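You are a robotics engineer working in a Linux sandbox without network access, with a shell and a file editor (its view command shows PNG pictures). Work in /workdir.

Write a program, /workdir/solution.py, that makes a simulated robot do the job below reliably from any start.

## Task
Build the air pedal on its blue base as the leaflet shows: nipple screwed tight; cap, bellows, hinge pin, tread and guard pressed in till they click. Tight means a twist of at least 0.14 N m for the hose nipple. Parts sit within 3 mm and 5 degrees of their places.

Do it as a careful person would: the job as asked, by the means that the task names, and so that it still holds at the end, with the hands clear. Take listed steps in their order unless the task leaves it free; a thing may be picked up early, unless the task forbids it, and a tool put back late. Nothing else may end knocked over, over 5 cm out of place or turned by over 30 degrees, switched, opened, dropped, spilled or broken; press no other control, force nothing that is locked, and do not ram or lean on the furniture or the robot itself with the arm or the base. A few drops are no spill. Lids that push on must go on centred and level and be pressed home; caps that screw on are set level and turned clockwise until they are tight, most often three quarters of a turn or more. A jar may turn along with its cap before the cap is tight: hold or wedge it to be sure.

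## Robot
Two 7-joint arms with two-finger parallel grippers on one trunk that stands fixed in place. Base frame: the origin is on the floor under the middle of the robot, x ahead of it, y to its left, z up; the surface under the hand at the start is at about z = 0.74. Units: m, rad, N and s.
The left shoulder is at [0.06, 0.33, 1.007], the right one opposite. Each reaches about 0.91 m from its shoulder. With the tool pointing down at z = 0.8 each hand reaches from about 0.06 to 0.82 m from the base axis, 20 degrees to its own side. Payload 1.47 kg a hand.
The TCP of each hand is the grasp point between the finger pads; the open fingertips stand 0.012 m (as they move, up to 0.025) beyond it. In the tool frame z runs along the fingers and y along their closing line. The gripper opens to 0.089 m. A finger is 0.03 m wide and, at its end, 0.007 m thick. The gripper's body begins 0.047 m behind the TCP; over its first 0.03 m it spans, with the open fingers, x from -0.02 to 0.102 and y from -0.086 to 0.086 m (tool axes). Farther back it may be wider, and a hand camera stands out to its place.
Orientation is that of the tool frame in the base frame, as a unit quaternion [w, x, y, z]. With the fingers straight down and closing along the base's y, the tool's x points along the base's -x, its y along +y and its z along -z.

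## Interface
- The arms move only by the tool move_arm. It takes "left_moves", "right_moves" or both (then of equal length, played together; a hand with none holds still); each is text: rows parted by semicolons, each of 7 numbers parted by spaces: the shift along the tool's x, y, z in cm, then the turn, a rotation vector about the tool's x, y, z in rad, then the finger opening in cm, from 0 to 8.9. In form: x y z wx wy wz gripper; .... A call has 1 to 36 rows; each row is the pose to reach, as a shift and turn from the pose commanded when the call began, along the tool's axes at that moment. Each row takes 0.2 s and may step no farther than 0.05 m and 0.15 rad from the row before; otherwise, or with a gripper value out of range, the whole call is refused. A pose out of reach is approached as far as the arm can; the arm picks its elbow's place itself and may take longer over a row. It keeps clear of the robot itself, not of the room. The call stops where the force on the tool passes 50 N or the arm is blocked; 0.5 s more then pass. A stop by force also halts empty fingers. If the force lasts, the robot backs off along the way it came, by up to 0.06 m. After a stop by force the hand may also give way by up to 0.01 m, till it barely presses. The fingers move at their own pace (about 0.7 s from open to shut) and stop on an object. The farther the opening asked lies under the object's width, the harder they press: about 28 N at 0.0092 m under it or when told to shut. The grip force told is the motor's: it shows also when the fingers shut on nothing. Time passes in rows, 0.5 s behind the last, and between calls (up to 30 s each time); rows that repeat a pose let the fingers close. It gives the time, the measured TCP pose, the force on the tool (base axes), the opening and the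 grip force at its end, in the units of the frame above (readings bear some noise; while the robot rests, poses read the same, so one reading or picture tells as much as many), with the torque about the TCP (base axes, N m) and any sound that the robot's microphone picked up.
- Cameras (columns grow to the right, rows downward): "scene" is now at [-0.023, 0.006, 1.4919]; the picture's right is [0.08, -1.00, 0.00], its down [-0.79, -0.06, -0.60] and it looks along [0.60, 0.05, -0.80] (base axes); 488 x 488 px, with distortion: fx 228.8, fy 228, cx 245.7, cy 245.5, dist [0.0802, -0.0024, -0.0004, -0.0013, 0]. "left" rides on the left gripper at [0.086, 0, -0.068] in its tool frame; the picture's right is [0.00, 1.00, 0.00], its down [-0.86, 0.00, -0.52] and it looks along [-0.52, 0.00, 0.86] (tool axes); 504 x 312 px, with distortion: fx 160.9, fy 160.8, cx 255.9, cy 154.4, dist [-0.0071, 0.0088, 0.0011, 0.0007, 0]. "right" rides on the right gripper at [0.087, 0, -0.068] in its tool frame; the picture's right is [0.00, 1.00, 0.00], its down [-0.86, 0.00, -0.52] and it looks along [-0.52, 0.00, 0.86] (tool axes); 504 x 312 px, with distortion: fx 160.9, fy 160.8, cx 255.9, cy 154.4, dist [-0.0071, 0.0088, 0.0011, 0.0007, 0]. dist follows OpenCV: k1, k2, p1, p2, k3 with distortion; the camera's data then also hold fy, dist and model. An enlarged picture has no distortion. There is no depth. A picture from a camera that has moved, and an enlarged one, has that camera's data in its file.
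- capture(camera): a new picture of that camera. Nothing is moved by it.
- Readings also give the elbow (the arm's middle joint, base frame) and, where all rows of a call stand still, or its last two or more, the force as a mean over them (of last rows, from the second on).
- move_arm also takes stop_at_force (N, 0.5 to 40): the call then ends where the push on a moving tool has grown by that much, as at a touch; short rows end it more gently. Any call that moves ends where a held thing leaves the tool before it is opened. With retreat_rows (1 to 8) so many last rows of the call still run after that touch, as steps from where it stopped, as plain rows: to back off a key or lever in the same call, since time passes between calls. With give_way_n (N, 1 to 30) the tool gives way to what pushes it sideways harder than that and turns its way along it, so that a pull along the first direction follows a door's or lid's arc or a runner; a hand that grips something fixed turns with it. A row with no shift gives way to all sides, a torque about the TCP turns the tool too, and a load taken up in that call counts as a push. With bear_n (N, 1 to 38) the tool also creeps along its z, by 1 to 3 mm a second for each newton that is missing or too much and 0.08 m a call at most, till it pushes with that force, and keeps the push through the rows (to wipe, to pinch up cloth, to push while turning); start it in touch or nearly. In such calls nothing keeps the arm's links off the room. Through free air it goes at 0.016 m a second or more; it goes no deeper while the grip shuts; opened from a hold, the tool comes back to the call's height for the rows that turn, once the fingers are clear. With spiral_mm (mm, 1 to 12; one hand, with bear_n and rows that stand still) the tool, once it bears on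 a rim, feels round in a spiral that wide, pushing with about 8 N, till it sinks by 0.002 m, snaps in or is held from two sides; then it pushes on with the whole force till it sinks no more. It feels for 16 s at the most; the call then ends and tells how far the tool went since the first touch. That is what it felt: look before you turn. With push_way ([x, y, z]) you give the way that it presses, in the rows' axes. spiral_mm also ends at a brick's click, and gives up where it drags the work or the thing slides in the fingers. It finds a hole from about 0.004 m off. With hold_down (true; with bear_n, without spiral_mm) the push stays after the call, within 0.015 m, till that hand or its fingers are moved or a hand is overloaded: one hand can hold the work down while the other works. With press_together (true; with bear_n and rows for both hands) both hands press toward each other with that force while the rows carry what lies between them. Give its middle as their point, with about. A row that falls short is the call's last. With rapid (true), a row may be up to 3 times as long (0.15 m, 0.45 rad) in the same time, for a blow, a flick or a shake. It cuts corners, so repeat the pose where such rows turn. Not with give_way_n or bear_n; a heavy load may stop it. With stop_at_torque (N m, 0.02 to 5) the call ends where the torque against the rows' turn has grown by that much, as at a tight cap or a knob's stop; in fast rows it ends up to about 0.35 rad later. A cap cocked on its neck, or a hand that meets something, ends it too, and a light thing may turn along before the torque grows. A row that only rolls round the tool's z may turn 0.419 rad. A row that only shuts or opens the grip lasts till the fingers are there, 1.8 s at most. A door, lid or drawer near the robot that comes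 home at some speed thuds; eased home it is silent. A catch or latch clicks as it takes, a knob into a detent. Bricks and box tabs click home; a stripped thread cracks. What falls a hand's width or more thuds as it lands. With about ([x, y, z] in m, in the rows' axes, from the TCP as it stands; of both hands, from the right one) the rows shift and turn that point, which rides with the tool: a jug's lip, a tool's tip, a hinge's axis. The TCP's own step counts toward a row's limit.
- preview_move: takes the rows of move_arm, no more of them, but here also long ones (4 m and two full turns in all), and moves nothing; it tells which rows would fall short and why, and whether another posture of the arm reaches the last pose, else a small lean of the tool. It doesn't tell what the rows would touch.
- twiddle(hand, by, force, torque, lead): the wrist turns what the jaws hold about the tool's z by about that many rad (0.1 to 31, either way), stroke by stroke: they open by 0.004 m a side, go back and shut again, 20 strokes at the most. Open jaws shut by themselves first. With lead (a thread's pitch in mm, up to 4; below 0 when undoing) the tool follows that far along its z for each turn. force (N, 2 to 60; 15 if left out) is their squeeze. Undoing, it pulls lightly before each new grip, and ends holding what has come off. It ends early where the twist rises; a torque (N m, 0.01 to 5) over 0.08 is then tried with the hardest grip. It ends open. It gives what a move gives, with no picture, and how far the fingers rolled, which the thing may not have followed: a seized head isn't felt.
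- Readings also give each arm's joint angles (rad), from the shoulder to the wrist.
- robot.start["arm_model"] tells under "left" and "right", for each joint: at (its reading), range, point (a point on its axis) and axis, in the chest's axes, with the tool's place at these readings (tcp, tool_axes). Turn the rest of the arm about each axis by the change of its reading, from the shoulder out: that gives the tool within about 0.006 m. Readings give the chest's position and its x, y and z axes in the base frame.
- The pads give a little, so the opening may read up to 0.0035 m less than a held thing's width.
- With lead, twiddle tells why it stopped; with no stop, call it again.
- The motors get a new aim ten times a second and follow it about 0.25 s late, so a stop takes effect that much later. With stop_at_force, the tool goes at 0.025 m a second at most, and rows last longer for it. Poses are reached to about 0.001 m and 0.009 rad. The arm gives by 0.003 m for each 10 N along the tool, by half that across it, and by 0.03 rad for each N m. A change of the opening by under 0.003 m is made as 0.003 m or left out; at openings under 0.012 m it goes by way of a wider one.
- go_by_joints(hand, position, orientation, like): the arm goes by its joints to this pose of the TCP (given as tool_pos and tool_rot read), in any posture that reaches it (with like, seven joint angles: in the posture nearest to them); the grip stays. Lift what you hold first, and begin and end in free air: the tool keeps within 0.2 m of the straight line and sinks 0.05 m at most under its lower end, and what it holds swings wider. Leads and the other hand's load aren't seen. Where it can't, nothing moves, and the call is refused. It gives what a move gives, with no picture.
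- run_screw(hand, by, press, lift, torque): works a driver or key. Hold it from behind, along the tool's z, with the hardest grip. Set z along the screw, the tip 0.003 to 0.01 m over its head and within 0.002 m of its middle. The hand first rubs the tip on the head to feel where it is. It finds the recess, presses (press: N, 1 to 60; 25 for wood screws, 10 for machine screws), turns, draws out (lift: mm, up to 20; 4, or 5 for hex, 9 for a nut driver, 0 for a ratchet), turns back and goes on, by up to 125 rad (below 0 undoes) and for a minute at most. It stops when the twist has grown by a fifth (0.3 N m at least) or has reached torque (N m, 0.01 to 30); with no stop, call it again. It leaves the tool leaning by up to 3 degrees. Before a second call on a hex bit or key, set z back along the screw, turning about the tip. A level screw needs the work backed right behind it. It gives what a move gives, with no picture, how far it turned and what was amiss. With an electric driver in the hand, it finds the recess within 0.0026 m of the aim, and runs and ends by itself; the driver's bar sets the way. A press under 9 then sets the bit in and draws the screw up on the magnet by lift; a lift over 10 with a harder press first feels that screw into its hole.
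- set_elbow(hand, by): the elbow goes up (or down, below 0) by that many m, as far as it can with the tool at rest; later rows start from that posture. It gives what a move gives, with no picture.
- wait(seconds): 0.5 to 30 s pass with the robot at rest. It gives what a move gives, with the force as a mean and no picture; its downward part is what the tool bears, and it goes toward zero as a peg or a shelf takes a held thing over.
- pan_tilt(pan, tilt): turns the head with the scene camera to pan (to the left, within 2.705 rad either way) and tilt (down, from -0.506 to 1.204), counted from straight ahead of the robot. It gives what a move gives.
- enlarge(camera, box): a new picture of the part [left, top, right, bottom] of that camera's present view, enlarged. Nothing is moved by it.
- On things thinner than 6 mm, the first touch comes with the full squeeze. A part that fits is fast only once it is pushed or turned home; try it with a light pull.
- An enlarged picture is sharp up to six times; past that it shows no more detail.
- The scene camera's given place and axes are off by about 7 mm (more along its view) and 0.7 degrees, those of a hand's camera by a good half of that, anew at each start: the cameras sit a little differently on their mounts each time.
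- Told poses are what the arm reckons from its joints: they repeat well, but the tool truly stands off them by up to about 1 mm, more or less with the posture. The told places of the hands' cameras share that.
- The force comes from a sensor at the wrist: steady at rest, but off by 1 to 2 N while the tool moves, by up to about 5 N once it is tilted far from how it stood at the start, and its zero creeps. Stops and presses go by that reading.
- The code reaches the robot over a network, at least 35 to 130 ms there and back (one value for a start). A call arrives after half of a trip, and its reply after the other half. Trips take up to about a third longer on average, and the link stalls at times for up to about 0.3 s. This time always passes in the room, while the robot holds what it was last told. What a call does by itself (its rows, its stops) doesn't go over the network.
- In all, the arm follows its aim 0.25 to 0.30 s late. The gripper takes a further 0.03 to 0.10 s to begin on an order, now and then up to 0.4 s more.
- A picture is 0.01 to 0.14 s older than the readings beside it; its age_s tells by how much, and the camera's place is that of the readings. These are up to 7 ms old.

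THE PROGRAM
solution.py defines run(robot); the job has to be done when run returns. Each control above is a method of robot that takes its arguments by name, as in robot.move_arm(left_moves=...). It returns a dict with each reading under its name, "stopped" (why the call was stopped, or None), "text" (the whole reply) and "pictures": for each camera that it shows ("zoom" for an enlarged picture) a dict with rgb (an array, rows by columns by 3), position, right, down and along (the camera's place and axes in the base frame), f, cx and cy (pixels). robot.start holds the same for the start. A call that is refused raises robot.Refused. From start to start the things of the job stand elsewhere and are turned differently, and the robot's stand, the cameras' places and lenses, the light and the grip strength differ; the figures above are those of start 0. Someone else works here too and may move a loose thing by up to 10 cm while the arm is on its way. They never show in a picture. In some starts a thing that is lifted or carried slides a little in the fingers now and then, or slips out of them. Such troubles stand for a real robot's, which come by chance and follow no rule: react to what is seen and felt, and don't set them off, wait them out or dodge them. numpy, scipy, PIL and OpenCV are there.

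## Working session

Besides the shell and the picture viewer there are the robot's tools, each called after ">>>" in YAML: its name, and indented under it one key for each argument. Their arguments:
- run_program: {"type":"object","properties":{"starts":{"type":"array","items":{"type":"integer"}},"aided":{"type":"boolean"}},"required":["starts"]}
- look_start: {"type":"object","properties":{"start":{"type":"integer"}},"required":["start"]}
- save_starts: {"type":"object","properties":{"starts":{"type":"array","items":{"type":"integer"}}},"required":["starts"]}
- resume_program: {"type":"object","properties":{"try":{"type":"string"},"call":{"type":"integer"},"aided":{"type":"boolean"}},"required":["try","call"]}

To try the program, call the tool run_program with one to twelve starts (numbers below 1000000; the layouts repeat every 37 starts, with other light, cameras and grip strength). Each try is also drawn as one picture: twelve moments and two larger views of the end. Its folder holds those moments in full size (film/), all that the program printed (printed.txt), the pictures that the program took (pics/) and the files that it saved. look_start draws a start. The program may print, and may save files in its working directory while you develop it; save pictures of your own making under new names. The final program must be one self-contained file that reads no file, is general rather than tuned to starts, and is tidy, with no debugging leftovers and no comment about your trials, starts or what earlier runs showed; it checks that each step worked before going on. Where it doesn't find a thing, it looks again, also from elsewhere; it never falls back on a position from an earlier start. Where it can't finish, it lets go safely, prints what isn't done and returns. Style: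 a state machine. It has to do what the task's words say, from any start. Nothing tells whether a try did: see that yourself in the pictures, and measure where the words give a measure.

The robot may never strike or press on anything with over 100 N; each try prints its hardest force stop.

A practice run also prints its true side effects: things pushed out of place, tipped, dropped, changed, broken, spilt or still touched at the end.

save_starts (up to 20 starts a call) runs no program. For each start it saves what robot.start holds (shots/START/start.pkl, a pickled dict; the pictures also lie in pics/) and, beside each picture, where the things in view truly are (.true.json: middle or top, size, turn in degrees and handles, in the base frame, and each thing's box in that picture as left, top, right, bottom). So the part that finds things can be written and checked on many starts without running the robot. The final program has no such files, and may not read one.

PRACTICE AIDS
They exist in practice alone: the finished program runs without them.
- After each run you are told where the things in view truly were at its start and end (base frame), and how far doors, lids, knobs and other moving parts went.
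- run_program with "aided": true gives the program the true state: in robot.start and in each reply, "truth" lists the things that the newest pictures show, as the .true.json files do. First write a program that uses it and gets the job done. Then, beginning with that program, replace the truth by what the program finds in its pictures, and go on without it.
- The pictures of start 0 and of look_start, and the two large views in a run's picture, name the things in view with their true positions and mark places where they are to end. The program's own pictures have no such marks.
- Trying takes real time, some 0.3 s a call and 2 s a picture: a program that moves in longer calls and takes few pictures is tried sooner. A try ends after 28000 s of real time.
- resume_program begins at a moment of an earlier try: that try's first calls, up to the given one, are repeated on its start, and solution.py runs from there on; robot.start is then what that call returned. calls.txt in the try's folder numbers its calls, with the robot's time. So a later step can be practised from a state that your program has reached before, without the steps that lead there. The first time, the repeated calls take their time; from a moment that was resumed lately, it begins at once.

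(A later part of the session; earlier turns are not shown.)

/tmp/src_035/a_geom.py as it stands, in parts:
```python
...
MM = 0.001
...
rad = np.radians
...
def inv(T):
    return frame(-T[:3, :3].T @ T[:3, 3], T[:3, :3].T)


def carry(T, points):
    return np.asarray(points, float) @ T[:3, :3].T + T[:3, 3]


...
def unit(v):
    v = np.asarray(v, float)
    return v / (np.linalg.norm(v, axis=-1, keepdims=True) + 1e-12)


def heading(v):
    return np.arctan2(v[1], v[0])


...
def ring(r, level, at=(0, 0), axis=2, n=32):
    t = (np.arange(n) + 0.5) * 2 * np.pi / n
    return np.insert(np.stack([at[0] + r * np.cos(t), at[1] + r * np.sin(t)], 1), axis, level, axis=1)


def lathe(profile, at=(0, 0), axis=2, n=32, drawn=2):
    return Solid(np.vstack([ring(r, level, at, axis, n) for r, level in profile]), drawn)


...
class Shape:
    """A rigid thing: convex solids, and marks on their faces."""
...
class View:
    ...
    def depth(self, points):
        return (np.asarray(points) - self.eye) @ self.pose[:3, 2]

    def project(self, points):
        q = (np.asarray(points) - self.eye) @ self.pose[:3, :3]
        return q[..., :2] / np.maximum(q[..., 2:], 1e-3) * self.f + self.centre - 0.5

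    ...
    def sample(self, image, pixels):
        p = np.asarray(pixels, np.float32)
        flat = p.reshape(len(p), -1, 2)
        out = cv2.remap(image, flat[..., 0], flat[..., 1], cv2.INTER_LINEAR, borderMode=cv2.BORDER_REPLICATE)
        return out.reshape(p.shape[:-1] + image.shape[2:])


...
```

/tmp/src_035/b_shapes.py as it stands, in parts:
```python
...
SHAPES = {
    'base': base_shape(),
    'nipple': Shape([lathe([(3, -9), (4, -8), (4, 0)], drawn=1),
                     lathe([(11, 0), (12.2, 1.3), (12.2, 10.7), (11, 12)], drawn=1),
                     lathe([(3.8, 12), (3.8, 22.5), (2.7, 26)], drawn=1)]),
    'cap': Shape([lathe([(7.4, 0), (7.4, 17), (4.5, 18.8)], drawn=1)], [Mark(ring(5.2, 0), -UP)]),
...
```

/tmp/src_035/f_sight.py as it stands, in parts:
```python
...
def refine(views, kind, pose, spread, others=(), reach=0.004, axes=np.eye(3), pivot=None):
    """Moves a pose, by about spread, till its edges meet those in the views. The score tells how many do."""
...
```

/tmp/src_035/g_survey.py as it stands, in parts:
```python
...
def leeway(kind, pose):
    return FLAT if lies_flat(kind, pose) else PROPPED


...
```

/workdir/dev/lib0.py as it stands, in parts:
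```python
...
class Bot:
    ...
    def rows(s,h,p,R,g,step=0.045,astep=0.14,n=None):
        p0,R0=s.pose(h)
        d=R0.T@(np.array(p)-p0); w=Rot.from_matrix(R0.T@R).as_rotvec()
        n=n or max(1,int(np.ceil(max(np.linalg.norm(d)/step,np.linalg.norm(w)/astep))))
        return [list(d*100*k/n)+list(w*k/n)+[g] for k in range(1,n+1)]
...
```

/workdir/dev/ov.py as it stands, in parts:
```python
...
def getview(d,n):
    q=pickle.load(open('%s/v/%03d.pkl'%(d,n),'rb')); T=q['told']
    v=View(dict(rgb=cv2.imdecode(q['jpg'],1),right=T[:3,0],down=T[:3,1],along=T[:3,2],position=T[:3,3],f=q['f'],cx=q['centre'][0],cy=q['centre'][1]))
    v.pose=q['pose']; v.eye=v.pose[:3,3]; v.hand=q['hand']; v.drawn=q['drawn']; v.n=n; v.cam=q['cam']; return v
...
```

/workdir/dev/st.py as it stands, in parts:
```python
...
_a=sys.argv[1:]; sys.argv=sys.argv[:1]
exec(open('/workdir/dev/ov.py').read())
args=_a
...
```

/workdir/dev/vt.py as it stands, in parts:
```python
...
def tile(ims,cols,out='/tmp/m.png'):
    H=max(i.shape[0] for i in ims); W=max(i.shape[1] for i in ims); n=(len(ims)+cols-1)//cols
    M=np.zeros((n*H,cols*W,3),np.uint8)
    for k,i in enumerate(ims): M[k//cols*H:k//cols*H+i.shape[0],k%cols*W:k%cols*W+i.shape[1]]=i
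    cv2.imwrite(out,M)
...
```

```bash
cd /workdir; cat src/h_job.py
```

```text
# ----------------------------------------------------------------------------
# The job, as a state machine
# ----------------------------------------------------------------------------

State = enum.Enum('State', 'ORIENT SURVEY SEARCH SHOVE TAKE PUT_DOWN SEAT FASTEN CONFIRM RECOVER FINISH GIVE_UP END')

SETBACKS_PER_STEP, STATES_PER_STEP = 12, 90
AWKWARD = 4.0
TIGHT, TIGHT_ENOUGH = 0.23, 0.18
FIRM_PUSH = 36
FEEL = collections.defaultdict(lambda: 4, pin=8, guard=9)
TIP_OPENING = collections.defaultdict(lambda: 0.013, cap=0.0, pin=0.0)
# A part has gone in if it stops within so many mm of where it should hang.
ROOM = {'nipple': 2.5, 'cap': 4, 'bellows': 3.5, 'spring': 5, 'treadle': 5, 'pin': 4, 'tread': 1.2, 'guard': 5}
# Where to try, one after another, across the way, and how much more room is then granted (mm).
PROBES = ((0, 0, 0), (0, 1.6, 0), (0, -1.6, 0), (1.6, 0, 0), (-1.6, 0, 0), (0, 0, 1.5))


class Job:
    """Each state is a method that returns the next state, or raises Setback."""

    def __init__(self, robot):
        self.robot, self.bench = robot, Bench()
        self.arms = self.left, self.right = Arm(robot, 'left'), Arm(robot, 'right')
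        self.eyes = {arm: Camera(robot, arm.side, robot.start['pictures'][arm.side], arm) for arm in self.arms}
        self.survey = None
        self.done = 0
        self.begin_step()

    def begin_step(self):
        self.part, self.arm, self.origin, self.stopover = None, self.left, None, None
        self.visits = collections.Counter()
        self.misses = self.fastenings = 0
        self.fastened = False
        self.clicks = self.left.clicks + self.right.clicks
        self.bench.shunned = []

    def run(self):
        state = State.ORIENT
        while state is not State.END:
            self.visits[state] += 1
            if self.visits[State.RECOVER] > SETBACKS_PER_STEP or sum(self.visits.values()) > STATES_PER_STEP:
                state = State.GIVE_UP
            try:
                state = getattr(self, state.name.lower() + '_state')()
            except Setback as setback:
                print('%s: %s' % (state.name, setback))
                state = State.RECOVER

    # What the step at hand asks for

    @property
    def step(self):
        return STEPS[self.done]

    @property
    def way(self):
        return rot_z(heading(self.bench.base.pose[:3, 0])) @ self.step.way

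    @property
    def rise(self):
        return -self.way * (self.step.clear + (5 if self.step.kind == 'pin' else 35)) * MM

    def seat(self, short=0.0):
        """Where the part goes, or that pose some mm short of it. The tread goes where the treadle's holes are."""
        ground = self.bench.base.pose
        if self.step.kind == 'tread':
            ground = self.bench.all('treadle')[0].pose @ inv(SEAT_OF['treadle'])
        return shifted(ground @ self.step.seat, -self.way * short * MM)

    def short_of_seat(self):
        """How far (mm) the part still has to go."""
        return (like(self.part.kind, self.seat(), self.part.pose) - self.part.pose)[:3, 3] @ self.way / MM

    def clicked(self):
        return self.left.clicks + self.right.clicks > self.clicks

    def loose_parts(self):
        return [thing for thing in self.bench.all(self.step.kind) if not thing.fitted]

    # Small skills

    def bring(self, arm, pose, opening=None):
        """Takes one arm to a pose and lets it come to rest; the other one keeps out of the way."""
        self.bench.park(self.right if arm is self.left else self.left)
        self.arm = arm
        self.bench.travel(arm, pose)
        arm.play([arm.aim] * 2, opening)

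    def look(self, *points, margin=0.02):
        return self.eyes[self.arm].look(np.vstack(points), margin)

    def overlook(self, arm, point, distance=0.2):
        """Brings a hand's camera over a point."""
        side = 1 if arm is self.left else -1
        self.bring(arm, self.bench.outlook(arm, point, side * rad([65, 110, 20, 155]), distance), WIDEST)

    def check_load(self):
        if not self.arm.holding():
            raise Setback('the %s has slipped out' % self.part.kind)

    @contextlib.contextmanager
    def risking(self, tool):
        """If the block meets a setback other than a slip, later plans avoid that pose of the tool."""
        try:
            yield
        except Setback:
            if not self.arm.load or self.arm.holding():
                self.bench.shunned.append(tool)
            raise

    def let_go(self):
        arm = self.arm
        wide = spread_for(arm.opening)
        arm.load = None
        arm.grip(wide)
        arm.line(backed(arm.aim, HOVER), pace=0.015, dwell=2)

    def brace(self):
        """Stands the left fingers behind the far lug, one on each side of where the pin comes out."""
        bench, way = self.bench, self.way
        point = carry(bench.base.pose, np.array([HINGE[0], 37, HINGE[1] - 4]) * MM)
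        arm, pose = bench.tips_at([self.left], bench.base, point, -way, 0.013)
        arm.grip(0.013)
        bench.travel(arm, shifted(pose, 0.04 * UP + 0.02 * way))
        if not (arm.line(shifted(pose, 0.006 * way), pace=0.005, stop_at_force=6) and arm.line(pose, pace=0.003, dwell=1)):
            raise Setback('something is in the way behind the lug')
        return arm

    def unbrace(self):
        self.left.line(shifted(self.left.pose, 0.012 * self.way), pace=0.01)
        self.bench.park(self.left)

    def press(self):
        """Presses the part along its way with the fingertips till it clicks."""
        bench, part, way = self.bench, self.part, self.way
        braced, opening = part.kind == 'pin', TIP_OPENING[part.kind]
        arms = [self.right] if braced else sorted(self.arms, key=lambda arm: arm is not self.arm)

        def spot():
            return carry(self.seat(self.step.hang + 4), (0, 0, part.shape.corners[:, 2].max()))
        arm, pose = bench.tips_at(arms, part, spot(), way, opening)
        planned = spot()
        arm.grip(opening)
        self.bring(arm, shifted(pose, 0.025 * UP - 0.01 * way))
        fix_base(self.look(part.corners, margin=0.055), bench)
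        if not arm.steer(shifted(pose, spot() - planned), pace=0.005, dwell=1, stop_at_force=6):
            raise Setback('the %s stands higher than it should' % part.kind)
        backstop = self.brace() if braced else None
        start = arm.aim
        arm.push(way, 0.03, FIRM_PUSH, 0.0025, backstop)
        self.relax(arm, backstop)
        arm.line(shifted(start, 0.025 * UP - 0.01 * way), pace=0.015, dwell=2)
        return self.clicked()

    def relax(self, arm, backstop):
        """Ends a push; against a backstop both hands give up their share of it by turns."""
        if backstop:
            arm.line(between(arm.aim, arm.pose, 0.5), pace=0.01)
            backstop.ease()
        arm.ease()
        if backstop:
            self.unbrace()

    def screw(self):
        """Turns the part clockwise, stroke by stroke, till the wrist reads that it is tight."""
        bench, part = self.bench, self.part
        arm, first, sweep = bench.stroke(sorted(self.arms, key=lambda arm: arm is not self.arm), part, self.seat())
        hold = inv(self.seat()) @ first
        arm.grip(KNURL_OPEN)
        self.bring(arm, backed(first, 0.05))
        fix_base(self.look(part.corners, margin=0.055), bench)
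        centre, first = self.seat()[:3, 3], self.seat() @ hold
        shut = KNURL.width * MM - SQUEEZE[part.kind]

        def at(turn):
            return shifted(turned(first, -turn * UP, centre), -0.0003 * turn * UP)

        def regrip():
            turn = -rotvec(arm.aim[:3, :3] @ first[:3, :3].T)[2]
            back = [at(t) for t in np.linspace(turn, 0, int(abs(turn) / 0.4) + 2)]
            arm.play([arm.aim] + back + [first] * 2, [KNURL_OPEN] * (len(back) + 2) + [shut], rapid=True)
            if abs(arm.opening - KNURL.width * MM) > 0.003:
                raise Setback('the fingers have missed the knurl')

        def tighten():
            regrip()
            slack = arm.twist(centre)
            for turn in rad(np.arange(3, 46, 3)):
                arm.play([at(turn)] * 2)
                if arm.twist(centre) - slack > TIGHT:
                    break
            loaded = arm.twist(centre)
            arm.play([arm.aim] * 3, KNURL_OPEN)
            return loaded - arm.twist(centre)

        if not arm.steer(first, pace=0.005, dwell=1, stop_at_force=6):
            raise Setback('the fingers cannot get round the knurl')
        first, tight = arm.aim, False
        for turns in np.arange(0, 7, sweep / (2 * np.pi)):
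            regrip()
            brisk = bool(turns < 2.5 and self.fastenings == 1)
            rows = [at(t) for t in np.linspace(0, sweep, int(sweep / (0.3 if brisk else 0.13)) + 2)[1:]]
            tight = not arm.play(rows, stop_at_torque=0.12, rapid=brisk) and tighten() > TIGHT_ENOUGH
            if tight:
                break
        arm.grip(KNURL_OPEN)
        arm.line(backed(arm.aim, 0.05), pace=0.015, dwell=2)
        return tight

    # The states

    def orient_state(self):
        """Finds the base, and learns from it how each camera sits on its mount."""
        bench = self.bench
        self.survey = None
        for arm in self.arms:
            bench.park(arm)
        self.robot.pan_tilt(pan=(0, 0.15, -0.15)[self.visits[State.RECOVER] % 3], tilt=0.85)
        survey = Survey(Camera(self.robot, 'scene', self.robot.capture(camera='scene')['pictures']['scene']), bench)
        survey.landmarks()
        for arm, side in zip(self.arms, SIDES):
            views = []
            for yaw in (20, 110, 200):
                self.bring(arm, bench.outlook(arm, bench.base.middle, side * rad([yaw, yaw + 15])))
                views.append(self.look(bench.base.corners))
            self.eyes[arm].mount, fit = calibrate(views, bench.base.pose, 0.55)
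            if fit.score < 0.5:
                raise Setback('the views of the base do not agree')
            bench.move_base(fit.pose)
            bench.park(arm)
        survey.camera.mount, fit = calibrate([survey.camera.look(bench.base.corners, 0.04)], bench.base.pose, 1, True)
        if fit.score < 0.5:
            raise Setback('the scene camera does not agree with the hands')
        survey.landmarks()
        self.survey = survey
        self.begin_step()
        return State.SURVEY

    def survey_state(self):
        """Looks over the bench, and decides how to go on."""
        for arm in self.arms:
            self.bench.park(arm)
        if self.done == len(STEPS):
            return State.FINISH
        self.survey.update()
        if self.part and self.part.fitted:
            return State.CONFIRM
        return State.TAKE if self.loose_parts() and self.misses < 2 else State.SEARCH

    def search_state(self):
        """Looks for the part from above with the hands' cameras."""
        bench, kind = self.bench, self.step.kind
        bench.forget(*self.loose_parts())
        self.misses = 0
        for arm, x, y in itertools.product(self.arms[::-1], (0.74, 0.48), (0.08, 0.28)):
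            spot = np.array([x, bench.base.pose[1, 3] + (y if arm is self.left else -y), TABLE])
            with contextlib.suppress(Setback):
                self.overlook(arm, spot, 0.3)
                if find(self.eyes[arm], self.look(spot, margin=0.17), kind, bench):
                    return State.TAKE
        raise Setback('the %s is nowhere in sight' % kind)

    def choose(self):
        """The loose part that is easiest to fit, and the plan for it."""
        placing = [self.right] if self.step.kind == 'pin' else self.arms
        plans = [(thing, self.bench.plan(self.arms, thing, self.seat(self.step.hang), self.rise, placing))
                 for thing in self.loose_parts()]
        return min(plans, key=lambda pair: pair[1].cost)

    def sight_part(self):
        """Measures the loose part with the camera of the hand that hovers over it. Returns the picture."""
        part = self.part
        view = self.look(part.corners, margin=0.025)
        fit = seek(view, part.kind, part.pose, 0.02, self.bench.besides(part))
        part.glimpse = None
        if fit.score < LIKELY:
            self.misses += 1
            raise Setback('the %s is not where it was' % part.kind)
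        part.pose = like(part.kind, fit.pose, part.pose)
        return view

    def shove_state(self):
        """Looks closely at a part that is hard to get at; if it still is, slides it into the open."""
        bench, part = self.bench, self.part
        self.overlook(min(self.arms, key=lambda arm: np.linalg.norm(arm.chain.points[0] - part.middle)), part.middle)
        self.sight_part()
        if self.choose()[1].cost < AWKWARD:
            return State.TAKE
        shove = bench.shove(self.arms, part)
        if not shove:
            raise Setback('no hand can get at the ' + part.kind)
        arm, pose, slide = shove
        arm.grip(0.0)
        self.bring(arm, shifted(pose, LIFT * UP))
        if arm.line(pose, pace=0.004, dwell=1, stop_at_force=5):
            arm.line(shifted(pose, slide + RUN_UP * unit(slide)), pace=0.004, stop_at_force=5)
            arm.line(shifted(arm.aim, -0.002 * unit(slide)))
        arm.line(shifted(arm.aim, LIFT * UP), pace=0.01)
        return State.SURVEY

    def take_state(self):
        """Hovers over the part, measures it twice on the way down, grips and lifts it."""
        bench = self.bench
        part, plan = self.choose()
        self.part, arm, planned, others = part, plan.arm, part.pose, bench.besides(part)
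        if plan.cost > AWKWARD * (1 + self.visits[State.SHOVE] / 2):
            return State.SHOVE
        arm.grip(spread_for(plan.width))
        with self.risking(plan.tool):
            self.bring(arm, backed(plan.tool, HOVER))
        views = [self.sight_part()]
        if apart(part.pose, planned)[1] > 0.6 or not bench.allows(arm, part, part.pose @ plan.hold, plan):
            return State.TAKE
        if not arm.line(backed(part.pose @ plan.hold, 0.03), pace=0.01, dwell=2, stop_at_force=6):
            raise Setback('something is in the way to the ' + part.kind)
        views.append(self.look(part.corners, margin=0.01))
        spread = leeway(part.kind, part.pose)
        if refine(views[1:], part.kind, part.pose, spread, others, 0.002).score < 0.35:
            raise Setback('the %s has been moved' % part.kind)
        part.pose = like(part.kind, refine(views, part.kind, part.pose, spread, others, 0.002).pose, planned)

        tool = part.pose @ plan.hold
        with self.risking(tool):
            arm.steer(backed(tool, 0.026))
            if not arm.steer(tool, pace=0.003, dwell=1, stop_at_force=5):
                if apart(arm.pose, tool)[0] > 0.004:
                    arm.line(backed(arm.aim, 0.04), pace=0.015)
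                    raise Setback('the fingers met something short of the ' + part.kind)
                arm.line(shifted(arm.aim, 0.0015 * UP))
            arm.grip(max(0.0, plan.width - SQUEEZE[part.kind]))
            if not arm.holding() or not -SQUASH[part.kind] < arm.opening - plan.width < 0.003:
                self.let_go()
                raise Setback('the fingers have missed the ' + part.kind)
        self.origin, self.stopover = part.pose, plan.stopover
        arm.take_up(part, plan.hold @ inv(tool) @ arm.pose, plan.width)
        arm.line(shifted(arm.aim, LIFT * UP), pace=0.015, dwell=1)
        self.check_load()
        return State.SEAT if plan.stopover is None else State.PUT_DOWN

    def put_down_state(self):
        """Lays the part down in the open or where it came from, to take it with another hold."""
        bench, arm, part = self.bench, self.arm, self.part
        planned = [] if self.stopover is None else [[self.stopover]]
        choices = (bench.drop_off(arm, places, LIFT * UP) for places in planned + [bench.free_places(part)])
        place = next((choice for choice in choices if choice is not None), self.origin)
        with self.risking(place @ arm.hold):
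            self.bring(arm, shifted(place, LIFT * UP) @ arm.hold)
        self.check_load()
        if arm.line(shifted(place, 0.005 * UP) @ arm.hold, pace=0.005, dwell=1, stop_at_force=5):
            arm.push(-UP, 0.02, 2.5)
        arm.ease()
        self.let_go()
        part.pose, self.stopover = place, None
        return State.TAKE if planned else State.SURVEY

    def align(self, place):
        """Measures the base and the held part in one picture, and returns the seat as it is found."""
        bench, part = self.bench, self.part
        self.check_load()
        view = self.look(part.corners, carry(place, part.shape.corners), margin=0.055)
        fix_load(view, self.arm, bench)
        fix_base(view, bench)
        if part.kind == 'tread':
            treadle = bench.all('treadle')[0]
            fit = refine([view], 'treadle', bench.base.pose @ SEAT_OF['treadle'], HINGED, bench.besides(treadle), 0.003)
            treadle.pose = fit.pose
        return like(part.kind, self.seat(), place)

    def seat_state(self):
        """Carries the part over its seat, lines it up by eye, and feels it in."""
        bench, arm, part, step = self.bench, self.arm, self.part, self.step
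        place = bench.drop_off(arm, [self.seat(step.hang)], self.rise)
        if place is None:
            return State.PUT_DOWN
        with self.risking(place @ arm.hold):
            self.bring(arm, shifted(place, self.rise + 0.04 * UP * (part.kind == 'pin')) @ arm.hold)
            place = self.align(place)
            for _ in range(3):
                mouth = shifted(place, -self.way * (step.clear + 5) * MM)
                if not arm.steer(mouth @ arm.hold, pace=0.008, dwell=2, stop_at_force=6):
                    raise Setback('something is in the way of the ' + part.kind)
                place = self.align(place)
                mouth = shifted(place, -self.way * (step.clear + 5) * MM)
                if np.linalg.norm(carry(mouth, part.shape.corners) - part.corners, axis=1).max() < 0.002:
                    break
            self.feel_in(mouth)
        self.let_go()
        part.fitted, self.fastenings = True, 0
        return State.CONFIRM

    def feel_in(self, mouth):
        """Lowers the held part from the mouth of its seat till it bears there, trying to all sides."""
        arm, part, step, way = self.arm, self.part, self.step, self.way
        backstop = self.brace() if part.kind == 'pin' else None
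        lengthwise = self.bench.base.pose[:3, 0]
        for a, b, grace in PROBES:
            arm.steer(shifted(mouth, (a * np.cross(way, lengthwise) + b * lengthwise) * MM) @ arm.hold, dwell=1)
            force = arm.push(way, (step.clear + 13) * MM, FEEL[part.kind], np.clip(step.clear / 8, 1.2, 3) * MM)
            self.check_load()
            above = self.short_of_seat() - step.hang
            entered = self.clicked() or force >= FEEL[part.kind] and -6 < above < ROOM[part.kind] + grace
            if entered:
                break
            arm.ease()
            arm.line(shifted(arm.aim, -way * (step.clear + 5 - self.short_of_seat()) * MM), pace=0.006)
        if entered and backstop and not self.clicked():
            arm.push(way, 0.02, FIRM_PUSH - FEEL[part.kind], 0.002, backstop)
        self.relax(arm, backstop)
        if not entered:
            raise Setback('the %s does not go in' % part.kind)

    def sits(self):
        """Whether the camera of the hand shows the part on its seat."""
        bench, part = self.bench, self.part
        view = self.look(part.corners, margin=0.05)
        fix_base(view, bench)
        place = part.pose = like(part.kind, self.seat(0 if self.fastened else self.step.hang), part.pose)
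        fit = refine([view], part.kind, place, SEATED, bench.besides(part), 0.003)
        off = np.linalg.norm(carry(fit.pose, part.shape.middle) - part.middle)
        return fit.score > 0.48 and off < 0.003 and apart(like(part.kind, fit.pose, place), place)[1] < rad(6)

    def confirm_state(self):
        """Makes sure that the part sits where it should, and sees whether the step is done."""
        part, step = self.part, self.step
        snapped = step.fasten == 'press' and self.clicked()
        self.fastened = self.fastened or snapped or not step.fasten
        sits = snapped or np.linalg.norm(self.arm.pose[:3, 3] - part.middle) < 0.2 and self.sits()
        if not sits:
            self.overlook(self.arm, part.middle)
            sits = self.sits()
        if not sits or not self.fastened and self.fastenings >= 2:
            part.fitted, self.fastened = False, False
            raise Setback('the %s does not sit in its place' % part.kind)
        if not self.fastened:
            return State.FASTEN
        part.pose = like(part.kind, self.seat(), part.pose)
        print('fitted: the', part.kind)
        self.done += 1
        self.begin_step()
        return State.SURVEY

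    def fasten_state(self):
        self.fastenings += 1
        self.fastened = self.screw() if self.step.fasten == 'screw' else self.press()
        return State.CONFIRM

    def recover_state(self):
        """Takes stock of what the hands hold, and gets them clear."""
        self.stopover = None
        for arm in self.arms:
            arm.play([arm.aim])
            if arm.load and not arm.holding():
                self.bench.forget(arm.load)
                arm.load = self.part = None
            if not arm.load and arm.holding():
                arm.grip(spread_for(arm.opening))
            self.bench.stand_off(arm)
        if self.arm.load:
            return State.PUT_DOWN
        return State.SURVEY if self.survey else State.ORIENT

    def finish_state(self):
        print('The air pedal is built.')
        return State.END

    def give_up_state(self):
        """Lays down what is held, takes the hands away and says what is left to do."""
        for arm in self.arms:
            with contextlib.suppress(Setback):
                if arm.load:
                    self.stopover = None
                    self.put_down_state()
            with contextlib.suppress(Setback):
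                if arm.holding():
                    arm.push(-UP, 0.3, 3, 0.005)
                    arm.load = None
                    arm.grip(spread_for(arm.opening))
                self.bench.park(arm)
        print('Not done:', ', '.join(step.kind for step in STEPS[self.done:]) or 'parking the hands')
        return State.END


def run(robot):
    Job(robot).run()
```

```bash
cd /workdir; cat dev/z_debug.py dev/ov.py dev/ld.py dev/lg.sh dev/ed.py; ls; ls dev; ls tries 2>/dev/null | tail -30
```

```text
# ---- development only ----
import pickle as _pickle, time as _time, os as _os
np.set_printoptions(precision=4, suppress=True, linewidth=200)
_log = open('log.txt', 'w'); _n = [0]; _T0 = _time.time(); _truth = []; _calls = [0]
def L(*a):
    _log.write(' '.join(str(x) for x in a) + '\n'); _log.flush()
def _mm(v): return '[' + ' '.join('%.1f' % x for x in np.asarray(v) * 1000) + ']'
def _f(v, n=1): return '[' + ' '.join('%.*f' % (n, x) for x in v) + ']'
def _desc(T): return 'tilt %d yaw %d cam%s' % (np.degrees(angle(T[:3, 2], -UP)), np.degrees(heading(-T[:3, 0])), '^' if T[2, 0] > 0.01 else 'v')
def _diff(kind, a, b):
    m = SHAPES[kind].middle
    if kind in SEAT_OF: a = like(kind, a, b)
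    return _mm(carry(a, m) - carry(b, m)) + _f(np.degrees(rotvec(a[:3, :3] @ b[:3, :3].T)))
def _extra(text): return ' | '.join(l for l in text.split('\n') if l and not l.startswith(('t:', 'left_', 'right_', 'chest', 'head', 'left joints', 'right joints')))[:200]
_order = Arm.order
def order(self, control, **k):
    _calls[0] += 1
    try: _order(self, control, **k)
    except Setback as e: L('      refused', e); raise
    rows = k.get(self.side + '_moves')
    L('      %s %s %s p%s F%s M%s o%.1f/%.0f %s %s' % (self.text[:10].split('\n')[0], self.side[0], 'J' if 'like' in k else 'r%d' % (rows.count(';') + 1), _mm(self.pose[:3, 3]), _f(self.force), _f(self.torque, 2), self.opening * 1000, self.squeeze, 'STOP' if self.stopped else '', _extra(self.text)))
Arm.order = order
_push = Arm.push
def push(self, way, depth, limit, *a, **k):
    p = self.pose[:3, 3]; f = _push(self, way, depth, limit, *a, **k); d = self.pose[:3, 3] - p
    L('   push depth %.1f limit %d -> went %.1f side %s force %.1f clicks %d' % (depth * 1000, limit, d @ way * 1000, _mm(d - way * (d @ way)), f, self.clicks)); return f
Arm.push = push
_views = []
_look = Camera.look
def look(self, *a, **k):
    v = _look(self, *a, **k); v.n = len(_views); v.cam = self.name; v.drawn = []; _views.append(v)
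    if len(_views) > 6: _flush(_views[-7]); _views[-7] = None
    return v
Camera.look = look
_os.makedirs('v', exist_ok=True)
def _flush(v):
    if v is None: return
    _pickle.dump(dict(jpg=cv2.imencode('.png', v.rgb)[1], told=v.told, pose=v.pose, f=v.f, centre=v.centre, hand=v.hand, cam=v.cam, drawn=v.drawn), open('v/%03d.pkl' % v.n, 'wb'))
def _draw(v, tag, kind, pose, others=()):
    if pose is not None: v.drawn.append((tag, kind, pose.copy(), [(t.kind, t.pose.copy()) for t in others]))
_scores = []
_refine = refine
def refine(views, kind, pose, *a, **k):
    f = _refine(views, kind, pose, *a, **k); _scores.append(f.score)
    import sys as _s
    who = _s._getframe(1).f_code.co_name
    if who in ('take_state', 'sits', 'align'):
        L('   refine v%d %s %s %.2f %s' % (views[-1].n, who, kind, f.score, _diff(kind, f.pose, pose))); _draw(views[-1], who, kind, f.pose, a[1])
    return f
_seek = seek
def seek(view, kind, pose, reach, others, *a):
    f = _seek(view, kind, pose, reach, others, *a)
    L('   seek v%d %s %s %.2f %s' % (view.n, view.cam, kind, f.score, '' if f.pose is None else 'at ' + _mm(carry(f.pose, SHAPES[kind].middle)) + ' moved ' + _diff(kind, f.pose, pose))); _draw(view, 'seek', kind, f.pose, others); return f
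_fix_base = fix_base
def fix_base(view, bench, *a):
    p = bench.base.pose; del _scores[:]
    try: _fix_base(view, bench, *a)
    finally:
        L('   base v%d %s %s at %s %.1f moved %s' % (view.n, view.cam, _f(_scores, 2), _mm(bench.base.pose[:3, 3]), np.degrees(heading(bench.base.pose[:3, 0])), _diff('base', bench.base.pose, p))); _draw(view, 'base', 'base', bench.base.pose, bench.besides(bench.base))
fix_base = fix_base
_fix_load = fix_load
def fix_load(view, arm, bench):
    p = arm.pose @ inv(arm.hold); del _scores[:]; t = arm.load
    try: _fix_load(view, arm, bench)
    finally:
        L('   load v%d %s %.2f/%.2f in tool %s' % (view.n, t.kind, _scores[0], max(_scores), _diff(t.kind, inv(arm.pose) @ t.pose, inv(arm.pose) @ p))); _draw(view, 'load', t.kind, t.pose, bench.besides(t))
_calibrate = calibrate
def calibrate(views, base, *a):
    m, f = _calibrate(views, base, *a); L('   calibrate %s %.2f mount %s%s base %s' % (views[0].cam, f.score, _mm(m[:3]), _f(np.degrees(m[3:]), 2), _mm(f.pose[:3, 3])))
    for v in views: _draw(v, 'cal', 'base', f.pose)
    return m, f
_choose = Job.choose
def choose(self):
    t, p = _choose(self); L('   plan %s %s cost %.2f w %.0f %s %s' % (t.kind, p.arm.side, p.cost, p.width * 1000, _desc(p.tool), '' if p.stopover is None else 'stopover ' + _mm(p.stopover[:3, 3]))); return t, p
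Job.choose = choose
_shove = Bench.shove
def shove(self, *a):
    s = _shove(self, *a); L('   shove', s and '%s %s %s' % (s[0].side, _desc(s[1]), _mm(s[2]))); return s
Bench.shove = shove
_short = Job.short_of_seat
def short(self):
    s = _short(self); L('   short %.1f off %s' % (s, _diff(self.part.kind, self.part.pose, self.seat(s)))); return s
Job.short_of_seat = short
_twist = Arm.twist
def twist(self, c):
    t = _twist(self, c); L('     twist %.3f' % t); return t
Arm.twist = twist
def _wrap(name):
    f = getattr(Job, name)
    def g(self):
        L('%s step %d %s  [calls %d views %d real %.0fs] %s' % (name[:-6].upper(), self.done, STEPS[self.done].kind if self.done < len(STEPS) else '', _calls[0], len(_views), _time.time() - _T0, self.arm.side[0] + ' ' + _desc(self.arm.pose)))
        _pickle.dump(dict(things=[(t.kind, t.pose, t.fitted) for t in self.bench.things]), open('v/state%03d_%s.pkl' % (len(_views), name), 'wb'))
        try: return f(self)
        except Setback as e: L('!! SETBACK', e); raise
    setattr(Job, name, g)
for _name in [n for n in dir(Job) if n.endswith('_state')]: _wrap(_name)
_KIND = {'pedal base': 'base', 'hose nipple': 'nipple', 'dust cap': 'cap', 'air bellows': 'bellows', 'return spring': 'spring', 'pedal treadle': 'treadle', 'hinge pin': 'pin', 'ribbed tread': 'tread', 'toe guard': 'guard'}
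_job = []
def _spy(robot):
    enlarge = robot.enlarge
    def spied(**k):
        r = enlarge(**k); j = _job[0]
        if r.get('truth') and j.done < len(STEPS) and k['camera'] != 'scene':
            for t in r['truth']:
                if _KIND.get(t['name']) in (STEPS[j.done].kind, 'base'): L('    ~ true', _KIND[t['name']], _mm(t['centre']), 'yaw', t['yaw'], 'tilt', t['tilt'], '' if not j.part or t['name'] == 'pedal base' else 'mine ' + _mm(j.part.middle))
        return r
    robot.enlarge = spied
def run(robot):
    _pickle.dump({k: v for k, v in robot.start.items() if k != 'pictures'}, open('start.pkl', 'wb'))
    _job.append(Job(robot))
    try: _spy(robot)
    except Exception as e: L('no spy', e)
    try: _job[0].run()
    finally:
        for v in _views: _flush(v)
# ov.py run[_start] cols scale views... -> /tmp/m.png
import sys
args=sys.argv[1:]
exec(open('/workdir/dev/ld.py').read())
def rundir(a):
    r,_,s=a.partition('_'); return sorted(glob.glob('/workdir/runs/%03d_start%s'%(int(r),s or '*')))[0]
def getview(d,n):
    q=pickle.load(open('%s/v/%03d.pkl'%(d,n),'rb')); T=q['told']
    v=View(dict(rgb=cv2.imdecode(q['jpg'],1),right=T[:3,0],down=T[:3,1],along=T[:3,2],position=T[:3,3],f=q['f'],cx=q['centre'][0],cy=q['centre'][1]))
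    v.pose=q['pose']; v.eye=v.pose[:3,3]; v.hand=q['hand']; v.drawn=q['drawn']; v.n=n; v.cam=q['cam']; return v
def drawn(v,sc):
    im=cv2.resize(v.rgb[...,::-1],None,fx=sc,fy=sc,interpolation=cv2.INTER_CUBIC)
    for (tag,kind,pose,others),col in zip(v.drawn,[(255,0,255),(0,255,255),(255,255,0),(0,0,255)]*5):
        o=Outline(v,SHAPES[kind],pose,covers_in(v,[Thing(*t) for t in others]),6/sc)
        for p in (o.pixels+0.5)*sc-0.5: cv2.circle(im,(int(round(p[0]*4)),int(round(p[1]*4))),3,col,-1,cv2.LINE_AA,2)
    if v.hand: im=im[::-1,::-1].copy()
    cv2.putText(im,'v%d %s '%(v.n,v.cam)+' '.join(d[1] for d in v.drawn),(3,12),0,0.45,(0,0,255),1); return im
if __name__=='__main__' and args:
    ims=[]; d=rundir(args[0])
    for a in args[3:]:
        if ':' in a: r,a=a.split(':'); d=rundir(r)
        lo,_,hi=a.partition('-')
        ims+=[drawn(getview(d,n),float(args[2])) for n in range(int(lo),int(hi or lo)+1)]
    tile(ims,int(args[1]))
import sys,json,glob,os,pickle,time
sys.path.insert(0,'/workdir')
for f in sorted(glob.glob('/workdir/src/[a-y]_*.py')): exec(compile(open(f).read(),f,'exec'))
np.set_printoptions(precision=4,suppress=True,linewidth=170)
class Fake:
    class Refused(Exception): pass
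    def __init__(s,n): s.start=pickle.load(open(f'/workdir/shots/{n}/start.pkl','rb'))
exec(open('/workdir/dev/truthpose.py').read())
from tr import truth
_s=open('/workdir/dev/vt.py').read(); exec(_s[_s.index('def load'):])
def dataset(): return {int(f.split('start')[1].split('/')[0]):pickle.load(open(f,'rb')) for f in sorted(glob.glob('/workdir/runs/032_*/data.pkl'))}
if os.path.exists('/tmp/m.png'): os.remove('/tmp/m.png')
def mkview(l,mount=None):
    v=View(l['data'],mount); v.name=l['tag']
    if l['cam']!='scene':
        seat=np.array([[0,-0.8555,-0.5178,0.0868],[1,0,0,0.0003],[0,-0.5178,0.8555,-0.068],[0,0,0,1]])
        w={'nipple':24.4,'cap':14.8,'bellows':44,'spring':16.6,'pin':16,'treadle':58,'tread':48,'guard':3}.get(l['tag'],71)
        v.hand=(v.told@inv(seat),w*MM+0.018)
    return v
def tbase(d):
    items=d['items']+[t for l in d['log'] for t in (l['truth'] or [])]
    b=[t for t in true_things(items) if t.kind=='base']; return b[0].pose
#!/bin/bash
# lg.sh run_start pattern [before] [after] [max]: overview lines round a pattern
d=$(printf 'runs/%03d_start%s' ${1%_*} ${1#*_})
grep -v '^     ' $d/log.txt | grep -v 'true base' | grep -m${5:-1} -B${3:-14} -A${4:-2} -E "$2" | cut -c1-160
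def edit(path,pairs):
    path='/workdir/src/'+path
    s=open(path).read()
    for a,b in pairs:
        assert s.count(a)==1,(path,s.count(a),a)
        s=s.replace(a,b)
    open(path,'w').write(s)
def span(path,a,b,new):
    path='/workdir/src/'+path
    s=open(path).read(); i=s.index(a); j=s.index(b,i) if b else len(s)
    open(path,'w').write(s[:i]+new+s[j:])
dev
pics
runs
shots
solution.py
src
start0
tr.py
tr2.py
c1.py
e1.py
e2.py
e3.py
e4.py
e5.py
e6.py
ed.py
hv.py
ld.py
lg.sh
lib0.py
look.py
mk.sh
mont.py
mounts.pkl
ov.py
pf2.py
pfit.py
planall.py
pm.py
show.sh
st.py
sv.py
truthpose.py
vt.py
x0.py
x1.py
x2.py
x3.py
x4.py
x5.py
x6.py
x7.py
x8.py
x9.py
z_debug.py
```

```bash
cd /workdir; for d in runs/034_* runs/035_*; do echo -n "$d: "; grep -E "seek v[0-9]+ (left|right|scene) cap" $d/log.txt | awk '{printf "%s(%s,%s) ", $2,substr($3,1,1),$5}'; echo; done; python3 dev/ov.py 35_21 3 0.9 44 45 50 51 35_2:39 35_16:38
```

```text
runs/034_start1: v21(s,1.18) v33(r,1.24) v34(r,1.19) v35(r,1.16) v38(l,1.16) 
runs/034_start10: v23(s,1.18) v99(l,1.14) v100(r,1.15) v101(r,1.20) v104(l,1.14) 
runs/034_start12: v21(s,1.10) 
runs/034_start16: v21(s,1.17) 
runs/034_start2: v21(s,1.21) v33(r,1.19) 
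runs/034_start21: v21(s,1.18) v38(r,1.18) 
runs/034_start3: v21(s,1.19) v61(r,1.18) 
runs/034_start30: v21(s,1.14) v36(r,1.22) v39(l,1.16) 
runs/034_start33: v21(s,1.17) 
runs/034_start36: v21(s,1.18) v38(r,1.15) 
runs/034_start5: v21(s,1.21) v39(l,1.19) 
runs/034_start8: v21(s,1.18) v33(r,1.15) 
runs/035_start1: v21(s,1.16) v33(r,1.24) v34(r,1.19) v35(r,1.15) v37(l,1.15) 
runs/035_start10: v21(s,1.17) v35(l,1.15) v36(r,1.14) v37(r,1.17) v39(l,1.14) 
runs/035_start12: v23(s,1.10) v47(l,1.22) v48(r,1.17) v50(l,1.21) v54(s,1.18) v55(r,1.21) 
runs/035_start16: v21(s,1.19) v37(s,1.16) v38(r,1.15) v44(s,1.19) v45(l,1.19) 
runs/035_start2: v22(s,1.21) v34(r,1.20) v38(s,1.19) v39(r,1.18) v45(s,1.16) v46(r,1.16) v50(s,1.19) v51(r,1.20) 
runs/035_start21: v21(s,1.18) v40(r,1.16) v44(s,1.15) v45(r,1.22) v46(r,1.16) v50(s,1.16) v51(r,1.19) v57(s,1.16) v58(r,1.21) v64(s,1.17) v65(r,1.20) v71(s,1.17) v72(r,1.19) v78(s,1.15) v79(r,1.19) v85(s,1.15) v86(r,1.19) v92(s,1.16) v93(r,1.20) v99(s,1.16) v100(r,1.20) v106(s,1.18) v107(l,1.06) v115(s,1.16) v116(l,1.02) v117(r,1.08) v120(s,1.07) v121(r,1.02) v122(r,1.09) v125(s,0.96) v126(r,0.91) v127(r,0.80) v128(l,1.00) v129(r,0.79) 
runs/035_start3: v23(s,1.20) v44(r,1.17) 
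runs/035_start30: v21(s,1.15) v33(r,1.22) v35(l,1.16) 
runs/035_start33: v23(s,1.15) v42(l,1.18) 
runs/035_start36: v24(s,1.19) v39(r,1.15) 
runs/035_start5: v21(s,1.22) v33(l,1.20) 
runs/035_start8: v21(s,1.18) v33(r,1.16) 
```

View /tmp/m.png

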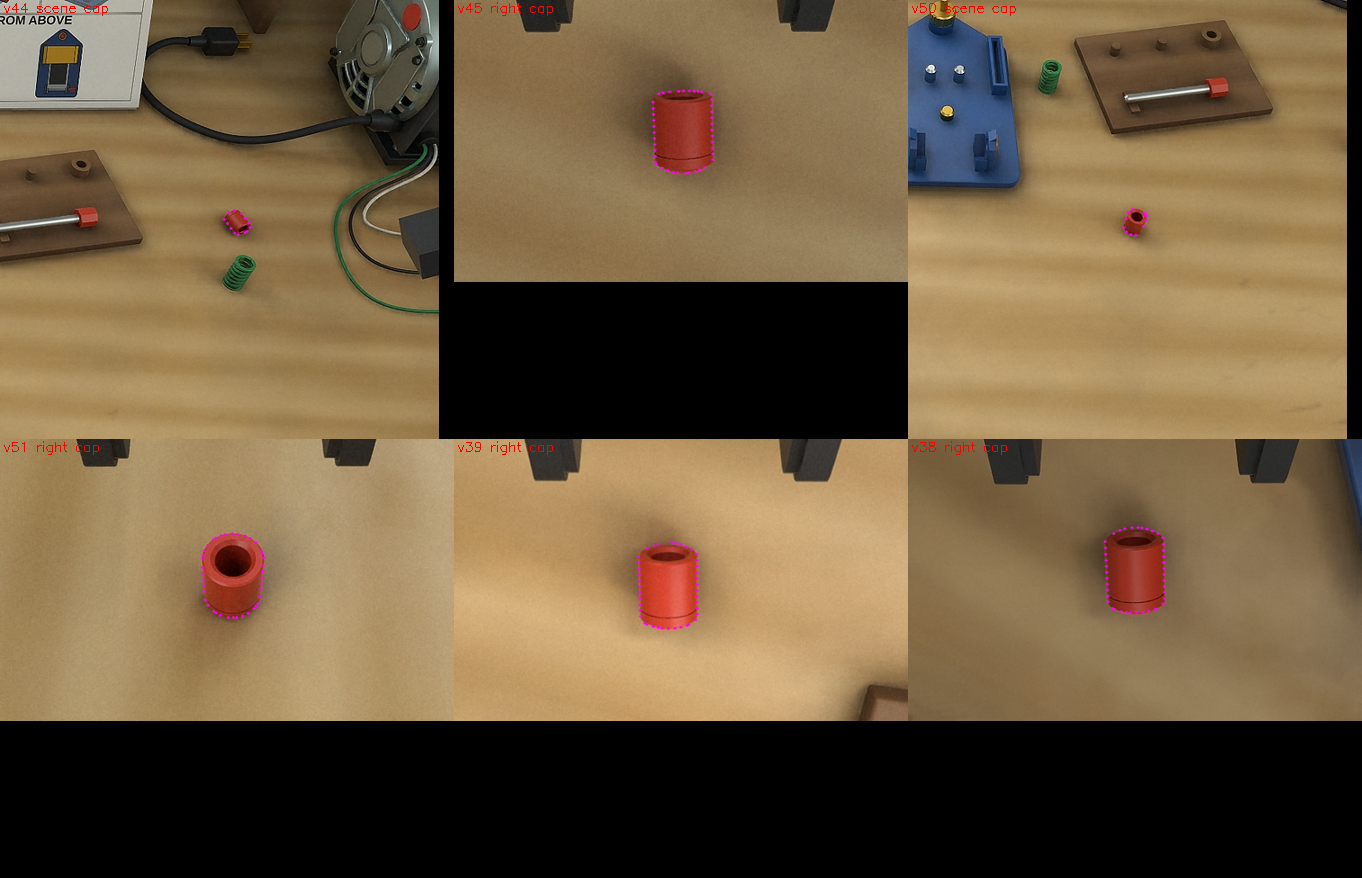

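```bash
cd /workdir; cat > /tmp/cap.py <<'E'
import sys; sys.argv=sys.argv[:1]
exec(open('/workdir/dev/ov.py').read())
import re
SHAPES['cap']=Shape([lathe([(6.9, 0), (7.4, 0.6), (7.4, 18.2), (6.8, 18.8)], drawn=1)])
ims=[]; rows=[]
for d in sorted(glob.glob('runs/03[45]_*')):
    for m in re.finditer(r'seek v(\d+) (\w+) cap',open(d+'/log.txt').read()):
        n=int(m.group(1))
        try: v=getview(d,n)
        except Exception: continue
        if '035_start21' in d and n>66 and n<100: continue
        if v.cam=='scene' and n<25 and not d.endswith(('1','2')): continue
        pose=[x for x in v.drawn if x[0]=='seek'][0][2]
        f=refine([v],'cap',pose,leeway('cap',pose),(),0.002); pose=f.pose
        eye=carry(inv(pose),v.eye)/MM
        def tone(p): return v.sample(v.smooth,v.project(carry(pose,np.asarray(p)*MM))[None])[0].sum(-1)
        z=0 if eye[2]<9.4 else 18.8
        vis=abs(unit(eye-(0,0,z))[2])
        hole=np.median(tone(np.vstack([ring(r,z) for r in (1,2,3)])))/np.median(tone(ring(6,z)))
        a=heading(eye)+rad(np.linspace(-40,40,17))
        zs=np.arange(0,18.9,0.2)
        prof=np.array([tone(np.c_[7.4*np.cos(a),7.4*np.sin(a),0*a+z]).mean() for z in zs])
        dip=1-prof[4:-4]/np.minimum(prof[:-8],prof[8:]); zz=zs[4:-4]
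        g0=dip[(zz>1.5)&(zz<4)]; g1=dip[(zz>14.8)&(zz<17.3)]
        c=v.project(carry(pose,SHAPES['cap'].middle)); px=v.depth(pose[:3,3])/v.f
        h=0.016/px
        M=np.float32([[50/h,0,50-c[0]*50/h],[0,50/h,50-c[1]*50/h]])
        im=cv2.warpAffine(v.rgb[...,::-1],M,(130,130),flags=cv2.INTER_CUBIC)
        o=(v.project(pose[:3,3])-c)*50/h+50
        cv2.circle(im,(int(o[0]),int(o[1])),1,(0,255,0),-1)
        k=len(ims)
        for j,t in enumerate(['%d v%.2f %s'%(k,vis,'O' if z==0 else 'C'),'h%.2f g%.2f %.2f'%(hole,g0.max(),g1.max())]): cv2.putText(im,t,(0,112+13*j),0,0.4,(255,255,255),1)
        ims.append(im); rows.append((k,d[5:],n,v.cam,round(f.score,2),round(px*1000,2),zz[(zz>14.8)&(zz<17.3)][g1.argmax()]))
tile(ims,11)
print([r[4] for r in rows]); print([round(r[6],1) for r in rows]); print([r[5] for r in rows])
E
python3 /tmp/cap.py
```

```text
[np.float64(0.88), np.float64(0.73), np.float64(0.79), np.float64(0.82), np.float64(0.73), np.float64(0.73), np.float64(0.73), np.float64(0.83), np.float64(0.73), np.float64(0.8), np.float64(0.86), np.float64(0.77), np.float64(0.83), np.float64(0.75), np.float64(0.85), np.float64(0.77), np.float64(0.76), np.float64(0.8), np.float64(0.82), np.float64(0.76), np.float64(0.85), np.float64(0.77), np.float64(0.8), np.float64(0.81), np.float64(0.73), np.float64(0.73), np.float64(0.73), np.float64(0.81), np.float64(0.75), np.float64(0.82), np.float64(0.69), np.float64(0.82), np.float64(0.84), np.float64(0.9), np.float64(0.87), np.float64(0.89), np.float64(0.73), np.float64(0.93), np.float64(0.82), np.float64(0.86), np.float64(0.8), np.float64(0.88), np.float64(0.74), np.float64(0.88), np.float64(0.76), np.float64(0.86), np.float64(0.82), np.float64(0.84), np.float64(0.72), np.float64(0.88), np.float64(0.72), np.float64(0.76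), np.float64(0.95), np.float64(0.94), np.float64(0.92), np.float64(0.96), np.float64(0.96), np.float64(0.95), np.float64(0.95), np.float64(0.84), np.float64(0.73), np.float64(0.96), np.float64(0.85), np.float64(0.89), np.float64(0.76), np.float64(0.86), np.float64(0.91), np.float64(0.64), np.float64(0.56), np.float64(0.35), np.float64(0.65), np.float64(0.39), np.float64(0.82), np.float64(0.78), np.float64(0.76), np.float64(0.8), np.float64(0.82), np.float64(0.84), np.float64(0.77)]
[np.float64(17.0), np.float64(16.0), np.float64(16.0), np.float64(17.2), np.float64(15.8), np.float64(16.4), np.float64(17.0), np.float64(17.2), np.float64(15.8), np.float64(15.4), np.float64(15.0), np.float64(15.8), np.float64(15.0), np.float64(16.0), np.float64(15.8), np.float64(15.8), np.float64(16.0), np.float64(16.0), np.float64(16.0), np.float64(15.8), np.float64(17.0), np.float64(15.6), np.float64(16.0), np.float64(17.2), np.float64(15.8), np.float64(15.4), np.float64(17.0), np.float64(17.2), np.float64(15.8), np.float64(15.6), np.float64(17.2), np.float64(15.6), np.float64(16.0), np.float64(15.0), np.float64(15.8), np.float64(15.0), np.float64(16.8), np.float64(15.0), np.float64(16.0), np.float64(15.0), np.float64(15.8), np.float64(15.0), np.float64(16.8), np.float64(15.0), np.float64(15.0), np.float64(15.0), np.float64(16.0), np.float64(15.0), np.float64(15.8), np.float64(15.0), np.float64(17.2), np.float64(17.2), np.float64(15.0), np.float64(15.6), np.float64(15.0), np.float64(16.2), np.float64(15.0), np.float64(15.4), np.float64(15.0), np.float64(16.6), np.float64(15.0), np.float64(17.2), np.float64(15.4), np.float64(15.6), np.float64(15.2), np.float64(16.0), np.float64(15.6), np.float64(15.2), np.float64(15.2), np.float64(16.4), np.float64(17.2), np.float64(17.2), np.float64(15.8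), np.float64(16.0), np.float64(15.8), np.float64(16.0), np.float64(16.0), np.float64(16.0), np.float64(15.8)]
[np.float64(0.71), np.float64(0.24), np.float64(0.24), np.float64(0.21), np.float64(0.24), np.float64(0.24), np.float64(0.23), np.float64(0.21), np.float64(0.24), np.float64(0.96), np.float64(0.78), np.float64(0.24), np.float64(0.86), np.float64(0.24), np.float64(0.23), np.float64(0.24), np.float64(0.24), np.float64(0.23), np.float64(0.23), np.float64(0.24), np.float64(0.72), np.float64(0.24), np.float64(0.24), np.float64(0.21), np.float64(0.24), np.float64(0.24), np.float64(0.23), np.float64(0.21), np.float64(0.24), np.float64(0.95), np.float64(0.23), np.float64(0.21), np.float64(0.24), np.float64(0.77), np.float64(0.23), np.float64(0.89), np.float64(0.24), np.float64(0.7), np.float64(0.24), np.float64(0.79), np.float64(0.24), np.float64(0.8), np.float64(0.24), np.float64(0.69), np.float64(0.23), np.float64(0.69), np.float64(0.23), np.float64(0.86), np.float64(0.24), np.float64(0.82), np.float64(0.23), np.float64(0.21), np.float64(0.75), np.float64(0.24), np.float64(0.75), np.float64(0.24), np.float64(0.74), np.float64(0.24), np.float64(0.24), np.float64(0.77), np.float64(0.24), np.float64(0.9), np.float64(0.22), np.float64(0.21), np.float64(0.88), np.float64(0.21), np.float64(0.22), np.float64(0.87), np.float64(0.22), np.float64(0.24), np.float64(0.22), np.float64(0.21), np.float64(0.23), np.float64(0.24), np.float64(0.24), np.float64(0.23), np.float64(0.23), np.float64(0.24), np.float64(0.24)]
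```

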